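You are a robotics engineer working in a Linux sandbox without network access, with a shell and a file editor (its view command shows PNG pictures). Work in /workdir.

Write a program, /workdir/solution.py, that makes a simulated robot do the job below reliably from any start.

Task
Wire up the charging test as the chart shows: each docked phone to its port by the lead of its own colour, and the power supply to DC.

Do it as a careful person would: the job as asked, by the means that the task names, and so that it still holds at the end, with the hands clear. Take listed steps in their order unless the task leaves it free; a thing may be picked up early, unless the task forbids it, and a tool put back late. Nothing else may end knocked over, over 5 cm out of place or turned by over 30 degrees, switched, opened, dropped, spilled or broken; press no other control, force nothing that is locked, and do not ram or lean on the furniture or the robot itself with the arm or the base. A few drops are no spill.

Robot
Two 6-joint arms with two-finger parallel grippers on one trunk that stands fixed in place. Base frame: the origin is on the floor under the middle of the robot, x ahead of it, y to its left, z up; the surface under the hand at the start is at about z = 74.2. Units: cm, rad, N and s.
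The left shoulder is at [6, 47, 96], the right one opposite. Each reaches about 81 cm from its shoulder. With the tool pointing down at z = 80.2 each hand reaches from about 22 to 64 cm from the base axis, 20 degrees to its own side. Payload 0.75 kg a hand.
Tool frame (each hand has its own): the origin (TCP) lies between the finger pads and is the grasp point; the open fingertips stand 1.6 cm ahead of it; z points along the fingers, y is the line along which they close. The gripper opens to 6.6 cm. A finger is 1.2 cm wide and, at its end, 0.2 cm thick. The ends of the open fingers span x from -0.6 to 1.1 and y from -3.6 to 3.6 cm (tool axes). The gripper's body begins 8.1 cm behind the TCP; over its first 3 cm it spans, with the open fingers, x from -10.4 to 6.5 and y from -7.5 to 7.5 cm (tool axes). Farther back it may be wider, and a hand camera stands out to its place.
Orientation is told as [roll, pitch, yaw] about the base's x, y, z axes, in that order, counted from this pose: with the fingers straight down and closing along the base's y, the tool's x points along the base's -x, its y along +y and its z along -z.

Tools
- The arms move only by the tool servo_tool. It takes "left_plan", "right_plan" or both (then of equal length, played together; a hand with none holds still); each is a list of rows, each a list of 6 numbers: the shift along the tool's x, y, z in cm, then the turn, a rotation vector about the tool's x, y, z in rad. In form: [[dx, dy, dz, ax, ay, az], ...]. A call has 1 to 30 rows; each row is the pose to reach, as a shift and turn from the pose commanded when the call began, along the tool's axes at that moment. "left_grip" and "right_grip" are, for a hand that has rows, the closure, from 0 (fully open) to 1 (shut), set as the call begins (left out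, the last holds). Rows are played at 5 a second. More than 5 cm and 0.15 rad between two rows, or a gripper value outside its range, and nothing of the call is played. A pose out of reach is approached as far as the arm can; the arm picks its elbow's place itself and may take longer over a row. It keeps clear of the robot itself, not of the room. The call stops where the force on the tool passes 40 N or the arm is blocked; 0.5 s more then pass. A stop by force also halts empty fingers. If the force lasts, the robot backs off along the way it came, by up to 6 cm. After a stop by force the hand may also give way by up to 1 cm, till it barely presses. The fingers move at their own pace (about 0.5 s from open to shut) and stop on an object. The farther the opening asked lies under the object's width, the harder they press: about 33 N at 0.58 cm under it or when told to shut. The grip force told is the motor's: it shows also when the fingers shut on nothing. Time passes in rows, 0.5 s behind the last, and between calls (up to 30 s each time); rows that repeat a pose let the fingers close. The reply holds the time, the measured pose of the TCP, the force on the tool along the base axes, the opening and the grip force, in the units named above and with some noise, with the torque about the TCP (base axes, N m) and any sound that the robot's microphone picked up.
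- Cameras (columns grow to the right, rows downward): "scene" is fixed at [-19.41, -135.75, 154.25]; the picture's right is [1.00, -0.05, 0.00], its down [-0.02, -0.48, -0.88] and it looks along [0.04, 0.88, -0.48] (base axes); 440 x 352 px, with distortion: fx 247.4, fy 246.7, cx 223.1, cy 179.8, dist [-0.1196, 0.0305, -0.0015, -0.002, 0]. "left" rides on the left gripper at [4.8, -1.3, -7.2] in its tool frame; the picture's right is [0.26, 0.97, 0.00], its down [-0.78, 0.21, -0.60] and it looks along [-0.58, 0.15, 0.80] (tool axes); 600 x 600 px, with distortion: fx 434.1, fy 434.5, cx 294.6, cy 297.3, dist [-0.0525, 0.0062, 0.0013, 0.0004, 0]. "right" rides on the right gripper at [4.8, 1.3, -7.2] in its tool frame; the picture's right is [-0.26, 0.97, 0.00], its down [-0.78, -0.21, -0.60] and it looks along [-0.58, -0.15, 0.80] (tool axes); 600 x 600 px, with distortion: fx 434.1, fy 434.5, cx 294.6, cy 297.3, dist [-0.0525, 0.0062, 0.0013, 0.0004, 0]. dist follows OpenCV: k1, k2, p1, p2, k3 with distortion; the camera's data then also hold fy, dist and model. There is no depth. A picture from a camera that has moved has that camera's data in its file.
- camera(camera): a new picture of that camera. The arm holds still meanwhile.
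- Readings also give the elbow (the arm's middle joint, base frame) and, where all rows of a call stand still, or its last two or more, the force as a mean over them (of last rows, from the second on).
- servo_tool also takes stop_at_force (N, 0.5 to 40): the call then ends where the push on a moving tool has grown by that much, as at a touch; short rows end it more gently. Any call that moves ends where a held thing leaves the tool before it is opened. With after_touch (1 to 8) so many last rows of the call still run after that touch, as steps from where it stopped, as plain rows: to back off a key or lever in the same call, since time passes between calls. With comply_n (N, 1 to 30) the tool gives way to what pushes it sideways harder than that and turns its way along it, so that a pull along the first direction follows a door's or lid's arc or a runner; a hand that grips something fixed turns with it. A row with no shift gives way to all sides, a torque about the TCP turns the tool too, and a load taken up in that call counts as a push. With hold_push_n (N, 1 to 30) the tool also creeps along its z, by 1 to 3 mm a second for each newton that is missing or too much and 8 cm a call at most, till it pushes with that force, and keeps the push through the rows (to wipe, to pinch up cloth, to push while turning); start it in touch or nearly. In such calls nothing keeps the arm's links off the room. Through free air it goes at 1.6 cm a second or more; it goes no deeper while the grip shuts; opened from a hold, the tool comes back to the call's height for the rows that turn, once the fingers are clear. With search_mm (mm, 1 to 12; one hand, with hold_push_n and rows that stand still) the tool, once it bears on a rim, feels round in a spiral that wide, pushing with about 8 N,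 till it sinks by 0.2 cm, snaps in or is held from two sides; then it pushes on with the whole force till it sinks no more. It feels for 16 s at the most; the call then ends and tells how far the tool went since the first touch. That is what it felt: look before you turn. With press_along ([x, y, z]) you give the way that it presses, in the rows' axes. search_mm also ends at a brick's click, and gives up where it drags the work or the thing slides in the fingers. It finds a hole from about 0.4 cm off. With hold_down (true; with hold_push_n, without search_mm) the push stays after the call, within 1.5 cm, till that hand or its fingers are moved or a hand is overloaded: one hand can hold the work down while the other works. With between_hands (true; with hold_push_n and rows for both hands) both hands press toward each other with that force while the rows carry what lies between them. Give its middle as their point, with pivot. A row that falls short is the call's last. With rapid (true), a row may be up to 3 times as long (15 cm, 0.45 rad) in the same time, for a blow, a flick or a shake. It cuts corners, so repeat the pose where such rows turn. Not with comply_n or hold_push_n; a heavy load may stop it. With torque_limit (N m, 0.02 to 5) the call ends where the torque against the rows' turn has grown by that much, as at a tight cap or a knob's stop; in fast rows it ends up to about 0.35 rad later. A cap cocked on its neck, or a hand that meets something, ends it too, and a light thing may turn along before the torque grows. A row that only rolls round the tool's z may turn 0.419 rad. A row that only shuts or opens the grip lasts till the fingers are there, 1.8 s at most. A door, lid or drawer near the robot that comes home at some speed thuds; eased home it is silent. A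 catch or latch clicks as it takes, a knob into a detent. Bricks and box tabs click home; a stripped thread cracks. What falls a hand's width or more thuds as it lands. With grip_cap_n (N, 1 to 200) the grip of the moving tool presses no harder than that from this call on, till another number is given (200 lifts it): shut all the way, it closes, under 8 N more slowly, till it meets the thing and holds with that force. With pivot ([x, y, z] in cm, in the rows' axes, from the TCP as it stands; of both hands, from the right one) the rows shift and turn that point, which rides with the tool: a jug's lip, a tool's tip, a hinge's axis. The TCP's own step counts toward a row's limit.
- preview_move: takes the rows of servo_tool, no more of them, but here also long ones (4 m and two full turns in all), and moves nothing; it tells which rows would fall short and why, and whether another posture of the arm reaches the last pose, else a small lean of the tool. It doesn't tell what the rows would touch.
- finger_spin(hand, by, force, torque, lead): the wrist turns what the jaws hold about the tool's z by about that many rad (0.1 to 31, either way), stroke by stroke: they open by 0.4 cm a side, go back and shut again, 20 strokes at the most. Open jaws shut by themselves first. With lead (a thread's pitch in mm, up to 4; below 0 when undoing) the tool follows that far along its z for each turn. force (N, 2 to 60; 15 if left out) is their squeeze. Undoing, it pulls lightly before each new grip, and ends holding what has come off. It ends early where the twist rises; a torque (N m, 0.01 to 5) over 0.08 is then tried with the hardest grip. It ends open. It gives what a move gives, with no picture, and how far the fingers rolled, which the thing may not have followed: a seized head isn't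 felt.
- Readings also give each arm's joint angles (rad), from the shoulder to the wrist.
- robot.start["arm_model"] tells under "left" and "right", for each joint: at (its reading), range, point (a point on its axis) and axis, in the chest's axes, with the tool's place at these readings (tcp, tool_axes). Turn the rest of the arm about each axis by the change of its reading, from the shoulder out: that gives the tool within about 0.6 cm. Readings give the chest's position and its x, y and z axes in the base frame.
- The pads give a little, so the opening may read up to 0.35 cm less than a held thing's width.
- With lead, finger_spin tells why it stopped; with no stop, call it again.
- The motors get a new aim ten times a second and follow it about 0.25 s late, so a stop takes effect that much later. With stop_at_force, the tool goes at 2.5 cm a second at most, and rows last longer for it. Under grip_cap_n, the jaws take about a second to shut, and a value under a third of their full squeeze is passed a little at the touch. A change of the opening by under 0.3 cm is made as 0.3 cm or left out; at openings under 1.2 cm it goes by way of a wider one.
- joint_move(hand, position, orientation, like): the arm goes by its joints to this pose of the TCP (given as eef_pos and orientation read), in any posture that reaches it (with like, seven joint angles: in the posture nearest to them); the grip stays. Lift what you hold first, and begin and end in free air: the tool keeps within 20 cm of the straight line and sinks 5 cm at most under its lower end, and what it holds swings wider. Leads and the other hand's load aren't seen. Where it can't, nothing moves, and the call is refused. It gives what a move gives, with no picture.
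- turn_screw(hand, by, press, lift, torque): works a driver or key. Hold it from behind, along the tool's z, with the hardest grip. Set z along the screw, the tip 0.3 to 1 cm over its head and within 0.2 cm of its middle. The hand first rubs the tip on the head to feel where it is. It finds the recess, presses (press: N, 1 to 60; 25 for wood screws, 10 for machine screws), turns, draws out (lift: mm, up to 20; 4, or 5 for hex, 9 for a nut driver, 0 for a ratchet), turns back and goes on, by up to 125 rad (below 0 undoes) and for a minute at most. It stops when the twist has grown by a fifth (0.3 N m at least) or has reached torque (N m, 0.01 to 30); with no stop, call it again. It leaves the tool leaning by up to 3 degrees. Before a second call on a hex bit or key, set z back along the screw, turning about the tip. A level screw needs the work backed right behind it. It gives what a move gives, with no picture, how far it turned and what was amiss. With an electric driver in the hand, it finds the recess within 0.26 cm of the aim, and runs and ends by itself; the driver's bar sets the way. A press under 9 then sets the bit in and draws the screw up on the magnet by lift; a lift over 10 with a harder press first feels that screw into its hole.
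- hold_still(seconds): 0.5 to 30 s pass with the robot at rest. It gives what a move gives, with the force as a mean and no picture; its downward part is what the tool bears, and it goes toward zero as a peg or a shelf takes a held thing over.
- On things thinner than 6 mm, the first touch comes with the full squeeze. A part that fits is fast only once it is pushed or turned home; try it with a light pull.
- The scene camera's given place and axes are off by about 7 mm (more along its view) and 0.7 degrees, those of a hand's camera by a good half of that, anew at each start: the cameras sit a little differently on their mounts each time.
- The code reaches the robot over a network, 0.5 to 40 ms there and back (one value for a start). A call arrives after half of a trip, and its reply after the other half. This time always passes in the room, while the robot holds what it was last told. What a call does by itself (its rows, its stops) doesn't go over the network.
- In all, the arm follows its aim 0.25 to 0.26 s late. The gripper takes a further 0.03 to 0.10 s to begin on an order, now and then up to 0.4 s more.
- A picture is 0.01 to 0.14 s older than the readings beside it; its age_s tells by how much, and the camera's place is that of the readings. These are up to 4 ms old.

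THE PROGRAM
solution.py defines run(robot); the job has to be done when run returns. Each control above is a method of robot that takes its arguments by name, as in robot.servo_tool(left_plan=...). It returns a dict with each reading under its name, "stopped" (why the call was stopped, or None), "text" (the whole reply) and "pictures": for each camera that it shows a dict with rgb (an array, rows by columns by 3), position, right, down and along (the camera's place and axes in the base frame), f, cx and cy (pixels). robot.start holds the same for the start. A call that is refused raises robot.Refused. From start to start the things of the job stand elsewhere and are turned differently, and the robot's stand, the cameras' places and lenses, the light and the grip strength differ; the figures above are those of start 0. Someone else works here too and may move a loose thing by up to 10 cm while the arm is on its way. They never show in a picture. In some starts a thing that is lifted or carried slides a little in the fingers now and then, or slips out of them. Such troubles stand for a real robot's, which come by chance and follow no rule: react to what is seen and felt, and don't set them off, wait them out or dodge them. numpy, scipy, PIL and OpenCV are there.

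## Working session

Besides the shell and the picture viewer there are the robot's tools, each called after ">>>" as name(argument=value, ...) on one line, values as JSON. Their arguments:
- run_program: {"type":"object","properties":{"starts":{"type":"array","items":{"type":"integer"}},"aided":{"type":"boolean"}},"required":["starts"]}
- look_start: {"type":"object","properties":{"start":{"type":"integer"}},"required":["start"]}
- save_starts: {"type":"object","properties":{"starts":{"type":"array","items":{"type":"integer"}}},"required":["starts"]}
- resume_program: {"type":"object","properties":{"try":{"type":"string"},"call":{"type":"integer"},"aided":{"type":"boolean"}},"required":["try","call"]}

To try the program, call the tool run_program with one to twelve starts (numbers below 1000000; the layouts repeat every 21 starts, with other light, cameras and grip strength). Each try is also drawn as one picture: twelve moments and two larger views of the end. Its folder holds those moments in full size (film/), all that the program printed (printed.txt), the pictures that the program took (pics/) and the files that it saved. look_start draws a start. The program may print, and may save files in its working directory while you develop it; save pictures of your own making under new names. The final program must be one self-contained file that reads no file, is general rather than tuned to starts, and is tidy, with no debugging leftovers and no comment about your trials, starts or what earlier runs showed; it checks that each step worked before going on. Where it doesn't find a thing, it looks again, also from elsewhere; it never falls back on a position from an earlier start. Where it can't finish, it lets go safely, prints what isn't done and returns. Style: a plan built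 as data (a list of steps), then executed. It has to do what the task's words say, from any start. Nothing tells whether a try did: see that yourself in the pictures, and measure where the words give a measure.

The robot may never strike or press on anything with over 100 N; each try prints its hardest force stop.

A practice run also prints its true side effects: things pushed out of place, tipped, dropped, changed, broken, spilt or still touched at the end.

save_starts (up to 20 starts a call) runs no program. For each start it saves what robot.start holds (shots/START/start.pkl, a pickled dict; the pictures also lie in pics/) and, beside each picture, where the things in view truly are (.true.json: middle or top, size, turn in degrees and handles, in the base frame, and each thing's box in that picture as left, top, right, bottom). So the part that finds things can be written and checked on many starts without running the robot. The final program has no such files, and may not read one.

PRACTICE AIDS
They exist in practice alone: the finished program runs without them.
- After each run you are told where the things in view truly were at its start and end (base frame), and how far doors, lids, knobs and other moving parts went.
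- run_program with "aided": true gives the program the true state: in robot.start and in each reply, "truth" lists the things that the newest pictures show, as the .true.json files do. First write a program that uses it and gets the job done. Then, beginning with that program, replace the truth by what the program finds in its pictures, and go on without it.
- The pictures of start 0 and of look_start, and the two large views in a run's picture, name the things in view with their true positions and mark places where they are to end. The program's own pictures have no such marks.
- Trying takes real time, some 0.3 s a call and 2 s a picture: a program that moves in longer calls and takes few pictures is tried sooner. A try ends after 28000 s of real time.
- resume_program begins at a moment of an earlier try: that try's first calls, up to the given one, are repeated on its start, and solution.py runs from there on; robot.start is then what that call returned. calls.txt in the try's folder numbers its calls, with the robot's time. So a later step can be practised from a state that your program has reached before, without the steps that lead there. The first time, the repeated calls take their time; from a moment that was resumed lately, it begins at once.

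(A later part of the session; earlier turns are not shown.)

```bash
cd /workdir && cat dev/src/9_job.py
```

```text
# ------------------------------------------------------------ knowing the bench

PLUGS = {colour: [Plug(colour, "slim"), Plug(colour, "wide")] for colour in HUES}
PLUGS["black"] = [Plug("black", "round")]
SURVEY = [((-22, 28, 23), 0, -15), ((-21, 8, 24), 0, 0), ((-16, 6, 11), 25, 20), ((-14, 26, 11), 25, -35)]
SWEEP = grid([-20, -8], [-40, -24, -8, 8, 24, 40], [0])
CHART_VIEWS = [(0, -8, 48), (1, 2, 52), (0, -15, 52), (1, -6, 48), (0, 0, 52), (1, 9, 56)]


class Bench:
    """Looks at the bench, and remembers which plugs are home and where the others were last seen."""

    def __init__(self, robot):
        self.robot = robot
        self.arms = [Arm(robot, name) for name in HANDS]
        self.calibration = Calibration(self.arms)
        self.sightings, self.home, self.ajar = [], [], {}
        self.phones = {colour: np.zeros(len(DOCKS)) for colour in HUES}
        self.rows = {}

    @property
    def boxes(self):
        """What the fingers must keep off: the rig, and the plugs in it with the stiff ends of their leads."""
        plugs = [[apply(step.socket, [(-5, -1, -0.6), (0, 1, 0.6)])] for step in self.home + list(self.ajar)]
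        return np.vstack([RIG_BOXES] + plugs)

    def use(self, arm):
        """Gets the other arm out of this one's way."""
        for other in self.arms:
            if other is not arm:
                other.park()
        return arm

    def nearest_arm(self, point):
        return max(self.arms, key=lambda arm: arm.slack(tool_pose(point, (0, 0, 0))))

    def look(self, arm):
        view = arm.view()
        self.calibration.see_rig(arm, view)
        return view

    def look_at(self, arm, point, distance, tilt=0):
        """A view of a point from above, or as much more from the front as the arm's reach needs."""
        poses = [arm.vantage(point, distance, (tilt + more) * DEG) for more in (0, 8, 16, 24)]
        self.use(arm).travel(next((pose for pose in poses if arm.slack(pose) > 0), poses[-1]), opening=OPEN_WIDTH)
        if arm.astray:
            arm.reset()
        return self.look(arm)

    def take_in(self, arm, view):
        """Learns all that a view with an open hand shows. Tells whether it shows the rig."""
        self.calibration.see_fingers(arm, view)
        if not self.calibration.see_rig(arm, view):
            return False
        for colour, counts in dock_colours(view).items():
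            self.phones[colour] += counts
        self.note_rows(view)
        if view.camera[2, 3] > 22:
            for colour in PLUGS:
                self.note(view, colour)
        return True

    def survey(self):
        """Calibrates each arm on the rig, noting all else on the way. Returns each phone's dock."""
        found = {arm: int(self.take_in(arm, arm.view(self.robot.start["pictures"][arm.name]))) for arm in self.arms}
        for aside in (0, 8, -8):
            for arm in [arm for arm in self.arms if aside == 0 or found[arm] < 3]:
                for place, tilt, yaw in SURVEY:
                    place = np.add(place, aside * Y) * [1, arm.side, 1]
                    place[2] = place[2] if found[arm] > 1 else max(place[2], 22)
                    self.use(arm).travel(tool_pose(place, (0, -tilt * DEG, arm.side * yaw * DEG)))
                    found[arm] += self.take_in(arm, arm.view())
        phones = pair_off(self.phones, DOCKS, 6)
        if min(found.values()) < 3 or phones is None:
            raise Trouble("the cameras do not make out the charger and the docked phones")
        return phones

    def note_rows(self, view):
        for colour, likenesses in read_rows(view).items():
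            if likenesses.max() > self.rows.get(colour, np.zeros(1)).max():
                self.rows[colour] = likenesses

    def read_chart(self):
        """The port that the chart gives for each colour."""
        views = list(CHART_VIEWS)
        while not pair_off(self.rows, DIGITS, 0.6):
            if not views:
                raise Trouble("the chart cannot be read")
            hand, aside, distance = views.pop(0)
            self.note_rows(self.look_at(self.arms[hand], CHART_MIDDLE + aside * Y + Z, distance, 45))
        return pair_off(self.rows, DIGITS, 0.6)

    def loose(self, plug):
        """How many plugs of this sort are not in a socket."""
        return (2 if plug.colour == "black" else 1) - sum(step.plug is plug for step in self.home)

    def note(self, view, colour, expected=None):
        """Remembers and returns the loose plugs of a colour in the view; an expected one may be half hidden."""
        plugs = [plug for plug in PLUGS[colour] if self.loose(plug)]
        fresh = []
        for new in find_plugs(view, plugs, self.boxes, [expected.place] if expected else []):
            on_mat = abs(new.place[1]) < MAT_SIDE and new.place[0] < -0.8
            if expected and new.score < 0.7 and np.linalg.norm(new.place - expected.place) < 2.5:
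                turned = abs(wrap(heading(new.pose) - heading(expected.pose))) > 2
                fresh.append(Sighting(expected.plug, expected.pose if turned else new.pose, max(new.score, SURE)))
            elif on_mat or new.score > 0.7:
                fresh.append(new)
        self.forget(expected)
        for new in reversed(fresh):
            only = new.score > 0.8 and self.loose(new.plug) == 1
            same = [old for old in self.sightings if old.plug.colour == colour
                    and (np.linalg.norm(new.place - old.place) < 2 or only and old.plug is new.plug)]
            if new.score >= SURE or all(old.score < SURE for old in same):
                self.forget(*same)
                self.sightings.append(new)
        return fresh

    def forget(self, *sightings):
        self.sightings = [kept for kept in self.sightings if all(kept is not other for other in sightings)]

    def recall(self, step, least=SURE):
        """The likeliest sighting of the step's plug; of a lead's two like ends, the one to the step's side."""
        known = [seen for seen in self.sightings if seen.plug is step.plug and seen.score >= least]
        known.sort(key=lambda seen: -seen.score)
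        return max(known[:self.loose(step.plug)], key=lambda seen: step.side * seen.place[1], default=None)

    def sweep(self, colour, near):
        """Looks over the mat for plugs of a colour, one view at a time, outward from this point."""
        for point in sorted(SWEEP, key=lambda point: np.linalg.norm(point - near)):
            yield self.note(self.look_at(self.nearest_arm(point), point, 28), colour)

    def locate(self, step):
        """A fresh sighting of the step's plug from above, with its view."""
        known = self.recall(step)
        sweep = self.sweep(step.plug.colour, known.place if known else step.socket[:3, 3])
        for _ in range(len(SWEEP) + 8):
            known = self.recall(step)
            if known is None and next(sweep, None) is not None:
                continue
            known = known or self.recall(step, FAINT)
            if known is None:
                break
            choice = choose_grasp(self.arms, known, step.seat, self.boxes)
            view = self.look_at(choice[0].arm if choice else self.nearest_arm(known.place), known.place, 22)
            fresh = self.note(view, step.plug.colour, known)
            known = self.recall(step)
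            if any(known is sighting for sighting in fresh):
                return known, view
        raise Hopeless("it is nowhere to be seen")

    def clear_place(self, grasp, step, start):
        """A clear place on the mat at which to set a plug down, so that it can be plugged in from there."""
        tethers = [other.socket[:3, 3] for other in self.home if other.plug.colour == step.plug.colour]
        places, costs = resting_places(self.arms, grasp, step.seat, start, tethers)
        view = self.look_at(grasp.arm, np.median([pose[:3, 3] for pose in places], axis=0) + 2 * X, 27)
        room = grid(np.arange(-3.5, 3.1, 0.25), np.arange(-2.6, 2.7, 0.2), [-0.2])
        weights = np.exp(-0.5 * ((room[:, 0] / 2) ** 2 + (room[:, 1] / 1.8) ** 2))
        points = np.array([apply(pose, room) for pose in places])
        blocked = np.maximum(view.at(clutter_in(view), points), 0.2 * (1 - view.at(view.clear, points)))
        for index in np.argsort(costs + 40 * blocked @ weights / weights.sum()):
            if grasp.strain(places[index], self.boxes) < np.inf:
                return places[index]
        raise Trouble("there is no place to set it down")

    def inspect(self, step, arm=None):
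        """Looks whether the step's plug is home, stands out of its socket, or is not there. Returns the view."""
        self.ajar.pop(step, None)
        self.home = [other for other in self.home if other is not step]
        point = step.seat[:3, 3] - X
        for aside in (0, 4, -4):
            view = self.look_at(arm if arm and not aside else self.nearest_arm(point), point + aside * Y, 18)
            seen = find_in_seat(view, step.plug, step.seat)
            if step.done_by(seen):
                self.ajar.pop(step, None)
                self.home.append(step)
                break
            if seen.score > SURE:
                self.ajar[step] = seen
        return view

    def look_over(self, steps):
        """Inspects all these steps from left to right, with one view for neighbours where it serves."""
        view = None
        for step in sorted(steps, key=lambda step: -step.socket[1, 3]):
            if view is None or step not in self.home or not step.done_by(find_in_seat(view, step.plug, step.seat)):
                view = self.inspect(step)


# --------------------------------------------------------------- handling plugs

PUSHES = (4, 8, 12, 15, 17, 19, 21, 23, 25, 27)
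LONGEST_LEAD = 8.0
PLAIN = 0.6


class Hold:
    """A plug in a hand, with its pose in the tool's axes; lean makes up for the way the arm yields at a touch."""

    def __init__(self, bench, grasp, pose):
        self.bench, self.arm, self.plug = bench, grasp.arm, grasp.plug
        along = unit(pose[:3, 0] * [1, 0, 1])
        across = Y * np.sign(pose[1, 1])
        self.held = frame(pose[:3, 3] * [1, 0, 1], np.c_[along, across, np.cross(along, across)])
        self.cov = spread(inv(self.arm.mount) @ self.held, [0.1, 0.04, 0.08, 0.03, 0.05, 0.02])
        self.lean = np.array([0.06 * self.arm.side, 0.02])
        self.support, self.misses = 0.45, 0

    def check(self):
        if not self.plug.fills(self.arm.width):
            raise Trouble("it is no longer squarely in the fingers")

    def measure(self, doubt):
        """Finds the plug anew in a picture that shows it plainly; doubt is how far it may have slid."""
        self.check()
        arm, view = self.arm, self.bench.look(self.arm)
        sides = (int(np.sign(arm.mount[1, 3])),) if self.plug.colour in HUES else (1, -1)
        mask_fingers(view, inv(arm.mount), arm.width, 2, sides)
        guess = inv(arm.mount) @ self.held
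        slide = np.array([1, 0.2, 1, 0.2, 1, 0.2])
        pose, cov, support = refine(view, self.plug, guess, self.cov + spread(guess, slide * doubt))
        if support < PLAIN:
            wider = refine(view, self.plug, guess, self.cov + spread(guess, [0.3, 0.04, 0.2, 0.04, 0.2, 0.04]), True)
            if wider[2] > max(PLAIN, support + 0.08):
                pose, cov, support = wider
        if support > min(PLAIN, self.support):
            self.held, self.cov, self.support = arm.mount @ pose, cov, support
        self.misses = 0 if support > 0.45 else self.misses + 1
        if self.misses == 3:
            raise Trouble("it does not lie in the fingers as it should")

    def tool_for(self, socket, offset):
        """The tool's pose that puts the plug's tip this far from the socket, square to it."""
        return socket @ frame(offset) @ inv(self.held @ self.plug.nose)

    def tip(self, socket):
        return (inv(socket) @ self.arm.pose @ self.held @ self.plug.nose)[:3, 3]

    def check_way(self, socket):
        seated = self.tool_for(socket, self.plug.kind.tip * X)
        blocked = meets(apply(seated, hand_points(self.arm.width)) - 0.3 * X, RIG_BOXES)
        if blocked or self.arm.slack(seated) < 0.1 or tool_angles(seated)[1] < -54 * DEG:
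            raise Trouble("it has slid too far in the fingers")

    def approach(self, socket):
        """Brings the tip to the socket's mouth in a steady forward run. Tells whether it is centred there."""
        arm = self.arm
        arm.move(self.tool_for(socket, (-5, 0, 0.8)), self.tool_for(socket, (-3, 0, 0)), pace=1.2, rest=0)
        arm.nudge(np.r_[1.3, -self.tip(socket)[1:]])
        self.measure(0.06)
        self.check_way(socket)
        tip = self.tip(socket)
        for _ in range(16):
            arm.nudge(np.r_[0.22, np.clip(0.5 * (self.lean - tip[1:]), -0.12, 0.12)])
            before, tip = tip, self.tip(socket)
            if tip[0] > -0.05 or -0.2 < tip[0] < before[0] + 0.08:
                break
        self.check()
        self.lean -= 0.5 * np.clip(tip[1:], -0.15, 0.15)
        return tip[0] > -0.3 and np.abs(tip[1:]).max() < 0.15

    def push(self, socket):
        """Pushes straight in, harder and harder, until the plug snaps home or strays; then eases off."""
        arm, start = self.arm, self.arm.pose
        lag, first = arm.aim - arm.joints, self.tip(socket)[0]
        depth, level = first, 0
        while level < len(PUSHES) and not arm.snapped:
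            follow = arm.joints_for(shifted(start, max(depth - first, 0) * X), arm.joints) + lag
            point = apply(socket, self.tip(socket))
            for aside in np.arange(0, 0.6, 0.04):
                aim = follow + arm.give(PUSHES[level] * (X - arm.side * aside * Y), point)
                if np.linalg.norm((arm.pose_at(aim) - arm.pose)[:3, 3]) < LONGEST_LEAD:
                    break
            ran = arm.glide(aim, rest=1 if level < 3 else 4)
            tip = self.tip(socket)
            if not ran or np.abs(tip[1:]).max() > 0.3 or tip[0] > self.plug.kind.tip + 0.5:
                break
            if level < 3 or tip[0] < depth + 0.06:
                level += 1
            depth = max(depth, tip[0])
        arm.glide(arm.joints + (0 if arm.snapped else lag), rest=2)

    def plug_in(self, socket):
        """Returns once the socket has taken the plug."""
        arm = self.arm
        self.measure(0.03)
        self.check_way(socket)
        arm.travel(self.tool_for(socket, (-5.5, 0, 3)), 8, pace=2.5)
        arm.snapped = False
        for _ in range(5):
            self.measure(0.04)
            if self.approach(socket):
                self.push(socket)
            if not arm.snapped:
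                arm.move(shifted(arm.aimed, -3 * X), pace=1)
            if arm.snapped:
                return
            if self.tip(socket)[0] > -0.2:
                arm.glide(arm.joints)
                return
            arm.move(self.tool_for(socket, (-5.5, 0, 1.5)), pace=1)
        raise Trouble("it does not go in")


def let_go(arm):
    arm.grip(arm.width + 0.8)
    back = -arm.pose[:3, 2] * [1, 1, 0]
    arm.move(shifted(arm.aimed, 3 * Z), shifted(arm.pose, 8 * Z + 4 * back), pace=1.5)


def lower(arm, goal, height=6):
    """Carries what the hand holds, at this height, to where the tool has this pose just over the mat."""
    arm.travel(shifted(goal, 2 * Z), height, pace=2.5)
    arm.move(shifted(arm.aimed, goal[:3, 3] - arm.pose[:3, 3]), pace=0.7)


def abandon(bench, grasp, start):
    """Lays whatever the hand still holds back where it came from, but clear of the sockets."""
    arm, held = grasp.arm, grasp.arm.width > 0.03
    pose = start @ frame(-1.5 * X) if held else arm.pose @ inv(grasp.tool)
    place = lying(grasp.plug, (np.clip(pose[0, 3], -22, -8), pose[1, 3]), heading(pose))
    bench.sightings.append(Sighting(grasp.plug, place, 1.0))
    try:
        if held:
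            if arm.pose[0, 3] > -6:
                arm.nudge(-3 * X)
            lower(arm, place @ grasp.tool, 9)
    finally:
        let_go(arm)


def flatten(bench, grasp, pose, way):
    """Slackens the twisted lead of a plug held askew, and pushes it over to this side if it stands on its edge."""
    arm, back = grasp.arm, -3 * pose[:3, 0]
    if grasp.strain(shifted(pose, back), bench.boxes) < np.inf and pose[0, 3] + back[0] > MAT_FRONT:
        arm.nudge(back + 0.2 * Z)
    if arm.width > 2 * grasp.half:
        return
    goal = shifted(arm.pose, 0.7 * Z)
    arm.grip(arm.width + 1.2)
    arm.nudge(0.7 * Z)
    arm.correct(goal)
    for aside in (way * 2.5 * pose[:3, 1], -way * 2.5 * pose[:3, 1]):
        if not meets(apply(shifted(goal, aside), hand_points(arm.width)), bench.boxes):
            arm.nudge(aside, pace=0.6)
            break


def take(bench, grasp, sighting):
    """Closes in on a plug by sight and shuts the fingers on it. Returns its pose in the tool's axes."""
    arm, seen, cov = grasp.arm, sighting, np.zeros((6, 6))
    goal = grasp.pose_of(seen) @ grasp.tool
    arm.travel(shifted(goal, 4 * Z), 10, opening=grasp.opening)
    if arm.astray:
        raise Trouble("the hand did not get there")
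    for doubt in (0.4, 0.08):
        if grasp.by_body:
            seen, cov = find_again(bench.look(arm), seen, cov, doubt)
            as_it_lies = grasp.strain(seen.stance) < np.inf
            goal = (seen.stance if as_it_lies else frame(seen.place, heading(seen.pose) * Z)) @ grasp.tool
        if doubt > 0.1:
            arm.move(shifted(goal, 1.1 * Z), pace=2)
    arm.correct(shifted(goal, 1.1 * Z))
    arm.move(shifted(arm.aimed, -1.2 * Z), pace=0.5)
    arm.grip(0)
    least, most = (0.55, 2 * grasp.half + 0.6) if grasp.by_body else (0.02, 0.7)
    if not least < arm.width < most:
        raise Trouble("the fingers did not close on it")
    return inv(arm.pose) @ seen.pose


def pick_up(bench, grasp, sighting, go):
    """Takes a plug, draws it out from under what is over it, and lifts it. Returns its pose in the tool's axes."""
    arm = bench.use(grasp.arm)
    try:
        held = take(bench, grasp, sighting)
        if grasp.by_body and not grasp.plug.fills(arm.width):
            flatten(bench, grasp, sighting.level, (-1) ** go)
            raise Trouble("it did not lie flat")
        if grasp.drag:
            start, way = arm.pose, (grasp.drawn(sighting.level) - sighting.level)[:3, 3]
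            arm.move(shifted(arm.aimed, way + 0.3 * Z), pace=1)
            if (arm.pose - start)[:3, 3] @ unit(way) < grasp.drag - 2.4:
                arm.glide(arm.joints)
                raise Trouble("it is held fast")
        arm.move(shifted(arm.aimed, (4.9 + 0.6 * max(-grasp.spot[0, 3], 0)) * Z), pace=1.3)
    except Trouble:
        if sighting.score <= SURE and arm.width < 0.55:
            bench.forget(sighting)
        let_go(arm)
        raise
    bench.forget(sighting)
    return held


# -------------------------------------------------------------------- the job

MOST_GOES, MOST_FAILURES, ROUNDS = 10, 4, 3


@dataclass(eq=False)
class Step:
    """Put this plug into this socket; of a lead's two like ends, take the one to this side."""
    stage: int
    plug: Plug
    name: str
    socket: np.ndarray
    side: int = 1

    def __str__(self):
        return f"{self.plug} into {self.name}"

    @property
    def seat(self):
        return self.socket @ frame(-self.plug.kind.half[0] * X)

    def done_by(self, sighting):
        return sighting.score > SURE and np.linalg.norm(sighting.place - self.seat[:3, 3]) < 0.25


def harm(bench, first, later):
    """How likely the first step's lead is to fall across the later step's plug, to twist it or to drag it away."""
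    moved, waiting = bench.recall(first), bench.recall(later)
    if first is later or moved is None or waiting is None:
        return 0.0
    parts = np.linspace(0, 1, 30)
    start, end = first.socket[:2, 3] - (3, 0), apply(moved.level, -11 * X)[:2]
    misses = np.linalg.norm(start + parts[:, None] * (end - start) - waiting.place[:2], axis=1)
    cover = np.max(np.exp(-0.5 * (misses / (2.5 + 1.5 * parts)) ** 2) * np.interp(parts, [0, 0.4], [3, 1]))
    if first.plug.colour != later.plug.colour:
        return cover
    stop = handover(bench.arms, waiting, later.seat)
    loops = (moved.place[1] - waiting.place[1]) * (first.socket[1, 3] - later.socket[1, 3]) < 0
    span = 0 if stop is None else max(np.linalg.norm(stop - first.socket[:3, 3]) - 15, 0)
    twist_risk = 0.4 * (stop is not None) + (0.014 if loops else 0.004) * span ** 2
    return cover + twist_risk + 0.04 * max(np.linalg.norm(waiting.place - first.socket[:3, 3]) - 25, 0)


def tidiest(bench, steps):
    """The steps in the order in which the fewest loose plugs get buried."""
    harms = np.array([[harm(bench, first, later) for later in steps] for first in steps])
    orders = np.array(list(itertools.permutations(range(len(steps)))))
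    first, later = np.triu_indices(len(steps), 1)
    hands = np.array([bench.nearest_arm(step.socket[:3, 3]).side for step in steps])
    costs = harms[orders[:, first], orders[:, later]].sum(1) + 0.005 * np.abs(np.diff(hands[orders])).sum(1)
    return [steps[index] for index in orders[np.argmin(costs)]]


def make_plan(bench, phones, chart):
    """The steps: both ends of the phones' leads, then both ends of the supply's."""
    def port(stage, plug, name):
        return Step(stage, plug, f"port {name}", frame((CHARGER[0][0], PORTS[name], PORT_Z)))

    steps = []
    for colour, name in chart.items():
        slim, wide = PLUGS[colour]
        steps += [Step(1, slim, f"the {colour} phone", frame((0, phones[colour], DOCK_SOCKET_Z))), port(1, wide, name)]
    power, = PLUGS["black"]
    outlet = Step(2, power, "the supply", frame((SUPPLY[0][0], OUTLET, OUTLET_Z)), side=-1)
    return tidiest(bench, steps) + [port(2, power, "DC"), outlet]


def choose(bench, step, failed, go):
    """Where the step's plug is, how to take it, and whether it can then be plugged in at once."""
    if step in bench.ajar:
        sighting, around = bench.ajar.pop(step), None
    else:
        sighting, view = bench.locate(step)
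        around = Surroundings(view, sighting)
    choice = choose_grasp(bench.arms, sighting, step.seat, bench.boxes, around, failed, 2 + 0.5 * go)
    if choice is None:
        raise Hopeless("no hand can get at it")
    grasp, direct = choice
    return sighting, grasp if around else replace(grasp, drag=3), direct


def handle(bench, step, sighting, grasp, direct, go):
    """Takes a plug and plugs it in, or else lays it where and as that can be done."""
    arm, start = grasp.arm, grasp.drawn(sighting.level)
    place = None if direct else bench.clear_place(grasp, step, start)
    held = pick_up(bench, grasp, sighting, go)
    try:
        if direct:
            Hold(bench, grasp, held).plug_in(step.socket)
        else:
            lower(arm, place @ grasp.tool)
    except Trouble:
        abandon(bench, grasp, start)
        raise
    let_go(arm)
    if direct:
        bench.inspect(step, arm)
    else:
        bench.sightings.append(Sighting(step.plug, place, 1.0))


def connect(bench, step):
    """Works at a step until its plug is seen to be home, or too many goes in a row have failed."""
    failed = []
    for go in range(MOST_GOES):
        if step in bench.home or len(failed) == MOST_FAILURES:
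            return
        grasp = None
        try:
            sighting, grasp, direct = choose(bench, step, failed, go)
            handle(bench, step, sighting, grasp, direct, go)
            failed.clear()
        except Trouble as trouble:
            print(f"{step}: {trouble}")
            if isinstance(trouble, Hopeless):
                return
            failed += [grasp] if grasp else []


def execute(bench, plan):
    """Goes through the plan stage by stage, looks over the work after each, and makes good what is amiss."""
    for stage in sorted({step.stage for step in plan}):
        due = [step for step in plan if step.stage <= stage]
        for _ in range(ROUNDS):
            for step in due:
                connect(bench, step)
            bench.look_over(due)
            if all(step in bench.home for step in due):
                break


def run(robot):
    bench, plan = Bench(robot), []
    try:
        phones = bench.survey()
        plan = make_plan(bench, phones, bench.read_chart())
        execute(bench, plan)
    except Trouble as trouble:
        print("Giving up:", trouble)
    for arm in bench.arms:
        arm.park()
    for step in plan:
        if step not in bench.home:
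            print("Not done:", step)
```

```bash
cd /workdir && cat dev/src/5_calibration.py dev/src/7_chart.py; cat dev/stub.py dev/tracer.py dev/resume.py dev/ed.py dev/sm.sh dev/lg.sh; ls runs 2>/dev/null | tail -20; ls
```

```text
# ---------------------------------------------------------------- calibration

ARM_ERRORS = [0.025, 0.025, 0.03, 0.045, 0.045, 0.045] + [0.3] * 3 + [0.007] * 3
PICTURE_NOISE = np.diag([0.03] * 3 + [0.0012] * 3) ** 2


class Calibration:
    """Finds the rig's place, the joints' offsets and the cameras' mounts from all pictures so far."""

    def __init__(self, arms):
        self.arms = arms
        self.expected = np.r_[52.0, 0.0, MAT_Z, 0.0, np.zeros(24)]
        self.prior = np.diag(np.r_[6.0, 13.0, 0.3, 0.2, ARM_ERRORS, ARM_ERRORS] ** -2.0)
        self.state, self.cov = self.expected.copy(), np.linalg.inv(self.prior)
        self.sightings = []
        self.solve()

    @property
    def rig(self):
        return frame(self.state[:3], self.state[3] * Z)

    def columns(self, arm):
        first = 4 + 12 * HANDS.index(arm.name)
        return slice(first, first + 12)

    def predict(self, arm, joints):
        """The pose in camera axes of the rig, or with no joints of the tool, and its gain on the state."""
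        gain = np.zeros((6, len(self.state)))
        own = gain[:, self.columns(arm)]
        own[:, 6:] = -np.eye(6)
        if joints is None:
            return inv(arm.mount), gain
        tool, jacobian = arm.chain.forward(joints + arm.errors[:6])
        to_camera = inv(tool @ arm.mount)
        own[:, :6] = -adjoint(to_camera @ frame(tool[:3, 3])) @ jacobian
        gain[:, :4] = adjoint(to_camera @ frame(self.state[:3]))[:, [0, 1, 2, 5]]
        return to_camera @ self.rig, gain

    def expect(self, arm, joints):
        pose, gain = self.predict(arm, joints)
        return pose, gain @ self.cov @ gain.T + PICTURE_NOISE

    def add(self, arm, joints, found):
        soften = np.linalg.inv(np.eye(6) + found.info @ PICTURE_NOISE)
        self.sightings.append((arm, joints, found.pose, soften @ found.info, soften @ found.pull))
        self.solve()

    def solve(self):
        for _ in range(3):
            normal, pull = self.prior.copy(), self.prior @ (self.expected - self.state)
            for arm, joints, seen, info, own_pull in self.sightings:
                pose, gain = self.predict(arm, joints)
                error = twist(pose @ inv(seen))
                weight = 1 / np.sqrt(1 + error @ info @ error / 12)
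                normal += weight * gain.T @ info @ gain
                pull += weight * gain.T @ (own_pull - info @ error)
            self.cov = np.linalg.inv(normal)
            self.state = self.state + self.cov @ pull
            for arm in self.arms:
                arm.errors, arm.base = self.state[self.columns(arm)], inv(self.rig)

    def see_fingers(self, arm, view):
        guess, cov = self.expect(arm, None)
        fingers = finger_edges(arm.width)
        found = fit(view, fingers, guess, cov, search_edges(view, fingers, guess, cov))
        if found.support > 0.55:
            self.add(arm, None, found)
            mask_fingers(view, inv(arm.mount), arm.width, 6)

    def see_rig(self, arm, view):
        """Learns from the rig's edges, and sets the view's camera pose. Tells whether they were found."""
        guess, cov = self.expect(arm, arm.joints)
        points, normals, _ = RIG.outline(view, guess)
        gain = view.motion(points, normals)
        doubt = np.sqrt(np.median(((gain @ cov) * gain).sum(1))) if len(points) else np.inf
        if doubt > 15:
            found = fit(view, RIG, guess, cov, search_rig(view, guess, cov), (8, 6, 4, 4, 2.5, 1.5, 1, 1))
        elif doubt > 3:
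            found = fit(view, RIG, guess, cov, search_edges(view, RIG, guess, cov))
        else:
            found = fit(view, RIG, guess, cov)
        good = found.support > 0.55 and found.count > 50 if doubt > 6 else found.support > 0.4 and found.count > 8
        if good:
            self.add(arm, arm.joints, found)
            arm.base = inv(arm.pose @ arm.mount @ found.pose) @ arm.base
        else:
            arm.base = inv(self.rig)
        view.camera = arm.pose @ arm.mount
        return good


# ------------------------------------------------------------------ the chart

CHART_MIDDLE, CHART_UP = np.array([29, 0, 13.1]), np.array([np.sin(35 * DEG), 0, np.cos(35 * DEG)])
CHART_SCALE = 14
DIGITS = "1234"
GLYPHS = ("..###..  .#####.  .#####.  ...###.",
          ".####..  ##..###  ##...##  ..####.",
          "#.###..  #....##  .....##  ..####.",
          "..###..  .....##  ....##.  .##.##.",
          "..###..  ....##.  ..####.  .#..##.",
          "..###..  ...##..  ....###  ##..##.",
          "..###..  ..##...  .....##  #...##.",
          "..###..  .##....  #....##  #######",
          "..###..  ###....  ###.###  ....##.",
          "#######  #######  .#####.  ....##.")


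def blobs(mask):
    """Left, top, width and height, in cm, of each blob in a mask of the chart."""
    return cv2.connectedComponentsWithStats(np.uint8(mask))[2][1:, :4] / CHART_SCALE


def cut(image, left, top, width, height):
    size = round(width * CHART_SCALE), round(height * CHART_SCALE)
    middle = (left + width / 2) * CHART_SCALE - 0.5, (top + height / 2) * CHART_SCALE - 0.5
    return cv2.getRectSubPix(np.float32(image), size, middle)


def likeness(glyph):
    """How like each digit a glyph is."""
    coarse = cv2.resize(glyph, (7, 10), interpolation=cv2.INTER_AREA).ravel()
    digits = zip(*(row.split() for row in GLYPHS))
    return np.array([np.corrcoef(coarse, [mark == "#" for mark in "".join(rows)])[0, 1] for rows in digits])


def read_rows(view):
    """For each lead drawn on the chart, how like each digit the number beside it is."""
    down, across = np.arange(16, -14, -1 / CHART_SCALE), np.arange(20, -32, -1 / CHART_SCALE)
    points = (CHART_MIDDLE + grid(down, across) @ [CHART_UP, Y]).reshape(len(down), len(across), 3)
    light, clear = view.at(view.light, points), view.at(view.clear, points)
    rows = {}
    for colour in HUES:
        for left, top, width, height in blobs(view.at(view.colour(colour), points) > 0.5):
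            line = left + width + 0.5, top + height / 2 - 1.7, 12.5, 3.4
            if width < 4 or not 1 < height < 2.8 or cut(clear, *line).min() < 0.5:
                continue
            text = cut(light, *line)
            paper, black = np.percentile(text, [75, 3])
            ink = ramp(text, paper, black - 1e-3)
            letters = [blob for blob in blobs(ink > 0.5) if 1.3 < blob[3] < 2.7]
            if letters:
                left, top, width, height = max(letters, key=lambda blob: blob[0])
                if left > 7 and width < height:
                    rows[colour] = likeness(cut(ink, left + width / 2 - 0.34 * height, top, 0.68 * height, height))
    return rows


def pair_off(scores, names, least):
    """Gives each colour its own name by the scores, or None if one of them is in doubt."""
    if len(scores) == len(names):
        table = np.array(list(scores.values()))
        rows, columns = linear_sum_assignment(-table)
        if table[rows, columns].min() > least and (table.argmax(1) == columns).all():
            return {colour: list(names)[column] for colour, column in zip(scores, columns)}
    return None


def dock_colours(view):
    """For each colour, how many points of each dock's phone show it."""
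    points = np.array([grid([2, 5, 8], y + np.array([-2, 0, 2]), [3.8]) for y in DOCKS])
    return {colour: view.at(view.colour(colour) * view.clear, points).sum(1) for colour in HUES}


import sys; sys.path.insert(0,'/workdir/dev')
import importlib, core, tracer
def run(robot):
    tracer.traced(core,robot)
"""Development wrapper: runs core.run with a log."""
import sys; sys.path.insert(0,'/workdir/dev')
import pickle, builtins, time, traceback
import numpy as np
from scipy.spatial.transform import Rotation
from wrap import Logged
np.set_printoptions(precision=2,suppress=True,linewidth=200)
def eul(T): return np.r_[T[:3,3],Rotation.from_matrix(T[:3,:3]).as_euler('xyz',True)]
def traced(C,robot,main=None):
    r=Logged(robot); OUT=open('out.txt','w'); REC=[]; S={'pic':0}
    def P(*a): builtins.print('%4d'%(len(r.log)-1),*a,file=OUT,flush=True)
    def both(*a): P('!!',*a); builtins.print(len(r.log)-1,*a)
    C.print=both; undo=[]
    def hook(obj,name,after=None,before=None):
        f=getattr(obj,name)
        def g(*a,**k):
            if before: before(*a,**k)
            o=f(*a,**k)
            if after: after(o,*a,**k)
            return o
        setattr(obj,name,g); undo.append((obj,name,f))
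    def rig(o,c,arm,view):
        view.index=len(r.log)-1; S['cal']=c
        REC.append(dict(i=view.index,hand=arm.name,camera=view.camera,mount=arm.mount,width=arm.width,rig=c.rig,ok=o,fits=[],tag=S.get('tag','')))
    hook(C.Calibration,'see_rig',rig)
    def ref(o,view,plug,guess,cov,wide=False):
        if S.get('finding'): return
        REC[-1]['fits'].append((plug.colour,plug.name,guess,o[0],o[2]))
        P('   fit',plug,'wide' if wide else '',round(o[2],2),'moved',eul(C.inv(guess@plug.nose)@o[0]@plug.nose),'' if REC[-1]['ok'] else 'norig')
    hook(C,'refine',ref)
    def found(o,view,plugs,*a):
        S['finding']=0
        for g in o[:3]: g.score>.3 and REC[-1]['fits'].append((g.plug.colour,g.plug.name,None,C.inv(view.camera)@g.pose,g.score))
        o=[g for g in o if g.score>(.3 if S.get('tag') else .55)]
        if o: P('  seen',*['%s %.1f %.1f %.0f (%.2f)'%(str(g.plug)[:-5],*g.pose[:2,3],C.heading(g.pose)*57.3,g.score) for g in o[:4]])
    hook(C,'find_plugs',found,lambda *a:S.update(finding=1))
    def con(b,step,*a,**k):
        S['tag']=str(step)
        if step not in b.home: P('== STEP',step)
    hook(C,'connect',None,con)
    hook(C,'pick_up',lambda o,b,g,s,*a:P('  gripped',g.arm.width,eul(g.tool@o)),lambda b,g,s,*a:P('  pick',g.arm.name,'tilt %.0f'%(g.tilt*57.3),'spot',g.spot[:2,3],'gap',g.gap,'drag %.1f'%g.drag,eul(s.pose)))
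    hook(C,'make_plan',lambda o,b,p,c:P('PLAN',p,c,[str(s.plug)[:-5] for s in o],'rig',b.calibration.state[:4]))
    hook(C.Hold,'approach',lambda o,h,s:P('  approach',o,h.tip(s),'slack %.1f'%h.arm.slack(h.arm.pose)))
    def pb(h,s): S['push']=(h,s); S['trail']=[]
    def pa(o,h,s): S['push']=None; P('  push',h.arm.snapped,' '.join(S['trail']))
    hook(C.Hold,'push',pa,pb)
    def give(o,a,f,p): S['F']=f
    hook(C.Arm,'give',give)
    def gl(o,a,*x,**k):
        if S.get('push'): h,s=S['push']; S['trail'].append('%.0f%s:%.2f,%.2f,%.2f'%(S['F'][0],'%+.0f'%S['F'][1] if abs(S['F'][1])>.5 else '',*h.tip(s)))
    hook(C.Arm,'glide',gl)
    def pl(o,a,*x,**k):
        rep=r.log[-1][2]
        if rep['stopped']: P('  STOP',rep['stopped'][:100])
        if rep.get('heard'): P('  heard',rep['heard'])
        ex=[l[:150] for l in rep['text'].split('\n') if not l.startswith(('left','right','t:','chest','stop','heard'))]
        if ex: P('  note',ex)
    hook(C.Arm,'play',pl)
    hook(C,'lower',None,lambda a,g,*x:P('  lower',g[:3,3],C.tool_angles(g)*57.3,a.width))
    hook(C,'abandon',None,lambda b,g,*a:P('  ABANDON',g.arm.width))
    def seat(o,v,plug,seat):
        S['finding']=0; REC[-1]['fits'].append((plug.colour,plug.name,None,C.inv(v.camera)@o.pose,o.score)); d=o.place-seat[:3,3]
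        P('   seat' if o.score>.6 and np.linalg.norm(d)<.18 else '  SEAT?',plug,d,round(o.score,2))
    hook(C,'find_in_seat',seat,lambda *a:S.update(finding=1))
    try: (main or C.run)(r)
    except Exception: P(traceback.format_exc()); raise
    finally:
        r.save(); pickle.dump(REC,open('rec.pkl','wb'))
        for obj,name,f in undo: setattr(obj,name,f)
"""Builds a Bench for a resumed try from an earlier try's log; calibrates by a new survey."""
from dbg import *
import core as C
def bench_at(run,call,robot):
    log=pickle.load(open(f'/workdir/runs/{run}/log.pkl','rb'))
    st={**log[0][2],'pictures':{h:{**log[0][2]['pictures'][h],'rgb':np.full((600,600,3),90,np.uint8)} for h in HANDS}}
    b=C.Bench(Fake(st)); aim={a.name:a.chain.forward(a.joints)[0] for a in b.arms}
    for i,(name,k,o) in enumerate(log[:call+1]):
        if name=='servo_tool':
            for a in b.arms:
                if a.name+'_plan' in k:
                    a.read(o); aim[a.name]=a.chain.forward(a.joints)[0] if o['stopped'] else aim[a.name]@untwist(np.array(k[a.name+'_plan'][-1]))
    R=[r for r in pickle.load(open(f'/workdir/runs/{run}/rec.pkl','rb')) if r['i']<=call][-1]['rig']
    c=b.calibration; c.expected[:4]=c.state[:4]=np.r_[R[:3,3],heading(R)]; c.prior[:4,:4]=np.diag(np.array([1,1,.3,.02])**-2.); c.solve()
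    b.robot=Fake(st)
    for a in b.arms: a.robot=robot; a.aim=a.chain.inverse(aim[a.name],a.joints); a.snapped=False
    for a in b.arms: a.park()
    phones=b.survey(); b.robot=robot
    plan=C.make_plan(b,phones,dict(red='2',green='4',yellow='1',blue='3'))
    return b,{(s.plug.colour[0] if s.stage==1 else '')+(s.plug.name[0] if s.stage==1 else s.name[-2:]):s for s in plan}
def sub(f,a,b,n=1):
    f='/workdir/dev/src/'+f; s=open(f).read(); assert s.count(a)==n,(f,a,s.count(a)); open(f,'w').write(s.replace(a,b))
def span(f,a,b,new):
    f='/workdir/dev/src/'+f; s=open(f).read(); assert s.count(a)==1,(f,a,s.count(a)); i=s.index(a); j=s.index(b,i+1) if b else len(s); open(f,'w').write(s[:i]+new+s[j:])
#!/bin/sh
# sm.sh RUN: one line per step
for d in /workdir/runs/$1*; do echo "## $(basename $d) $(tail -1 $d/out.txt | awk '{print $1}') calls"; python3 - $d/out.txt <<'P'
import sys,re
line='';last={}
for l in open(sys.argv[1]):
    w=l.split()
    if len(w)<2: continue
    if w[1]=='==':
        if line: print(line)
        line=f'{w[0]} {w[3][:3]}.{w[4][:4]}:'
    elif w[1]=='pick':
        n=[float(x) for x in re.findall(r'-?\d+\.?\d*',l[l.index('spot'):])]
        line+=f" [{w[2][0]}{w[4]}{' cord%.0f'%n[0] if n[0]<-1 else '' if n[0]==.6 else ' s%.1f'%n[0]}{' g' if n[2]==.35 else ''}{' drag%.0f'%n[3] if n[3] else ''} {n[4]:.0f},{n[5]:.0f},{n[9]:.0f}]"
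    elif w[1]=='lower': n=[float(x) for x in re.findall(r'-?\d+\.?\d*',l[l.index('['):])]; line+=f'>{n[0]:.0f},{n[1]:.0f},{n[5]:.0f}'
    elif w[1]=='approach' and w[2]=='False': line+=' a!'+''.join(w[3:8]).split(']')[0][1:] if 0 else ' a!'
    elif w[1]=='push': line+=' P'+w[-1].split(':')[0] if w[2]=='True' else ' pFAIL'
    elif w[1]=='STOP': line+=f' STOP@{w[0]}'
    elif w[1]=='heard' and w[2]!='snap': line+=f" <{' '.join(w[2:])}@{w[0]}>"
    elif w[1]=='ABANDON': line+=' ABANDON'
    elif w[1]=='!!': line+=f" !!{w[0]}:{l.split(': ')[-1].strip() if ': ' in l else l[7:].strip()}"
    elif w[1] in('seat','SEAT?'):
        n=[float(x) for x in re.findall(r'-?\d+\.?\d*',l[l.index('['):])]
        if n[3]>.5:
            d=(n[0]**2+n[1]**2+n[2]**2)**.5; last[w[2][:3]+w[3][0]+(str(len(last)>8 and 0) if 0 else '')]=d
            if d>.22: line+=f' ?{w[2][:3]}.{w[3][0]}{d:.2f}@{w[0]}'
    elif 'Traceback' in l: line+=' TRACEBACK'
print(line); print('final',*[f'{k}{v:.2f}' for k,v in last.items()])
P
done
#!/bin/sh
# lg.sh RUN [from to]: compact log
awk -v a=${2:-0} -v b=${3:-99999} '$1>=a && $1<=b' /workdir/runs/$1*/out.txt | grep -v "   fit\|heard snap\|rows" | sed 's/  */ /g; s/ plug//g; s/np.float64//g' | cut -c1-${W:-170}
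017_start0
017_start2
017_start5
018_start2
019_start2
020_start2
021_start0
021_start1
021_start2
022_start1
022_start2
022_start6
023_start1
023_start12
023_start2
023_start6
024_start2
025_start2
026_start2
027_start2
dev
pics
runs
shots
solution.py
start0
```

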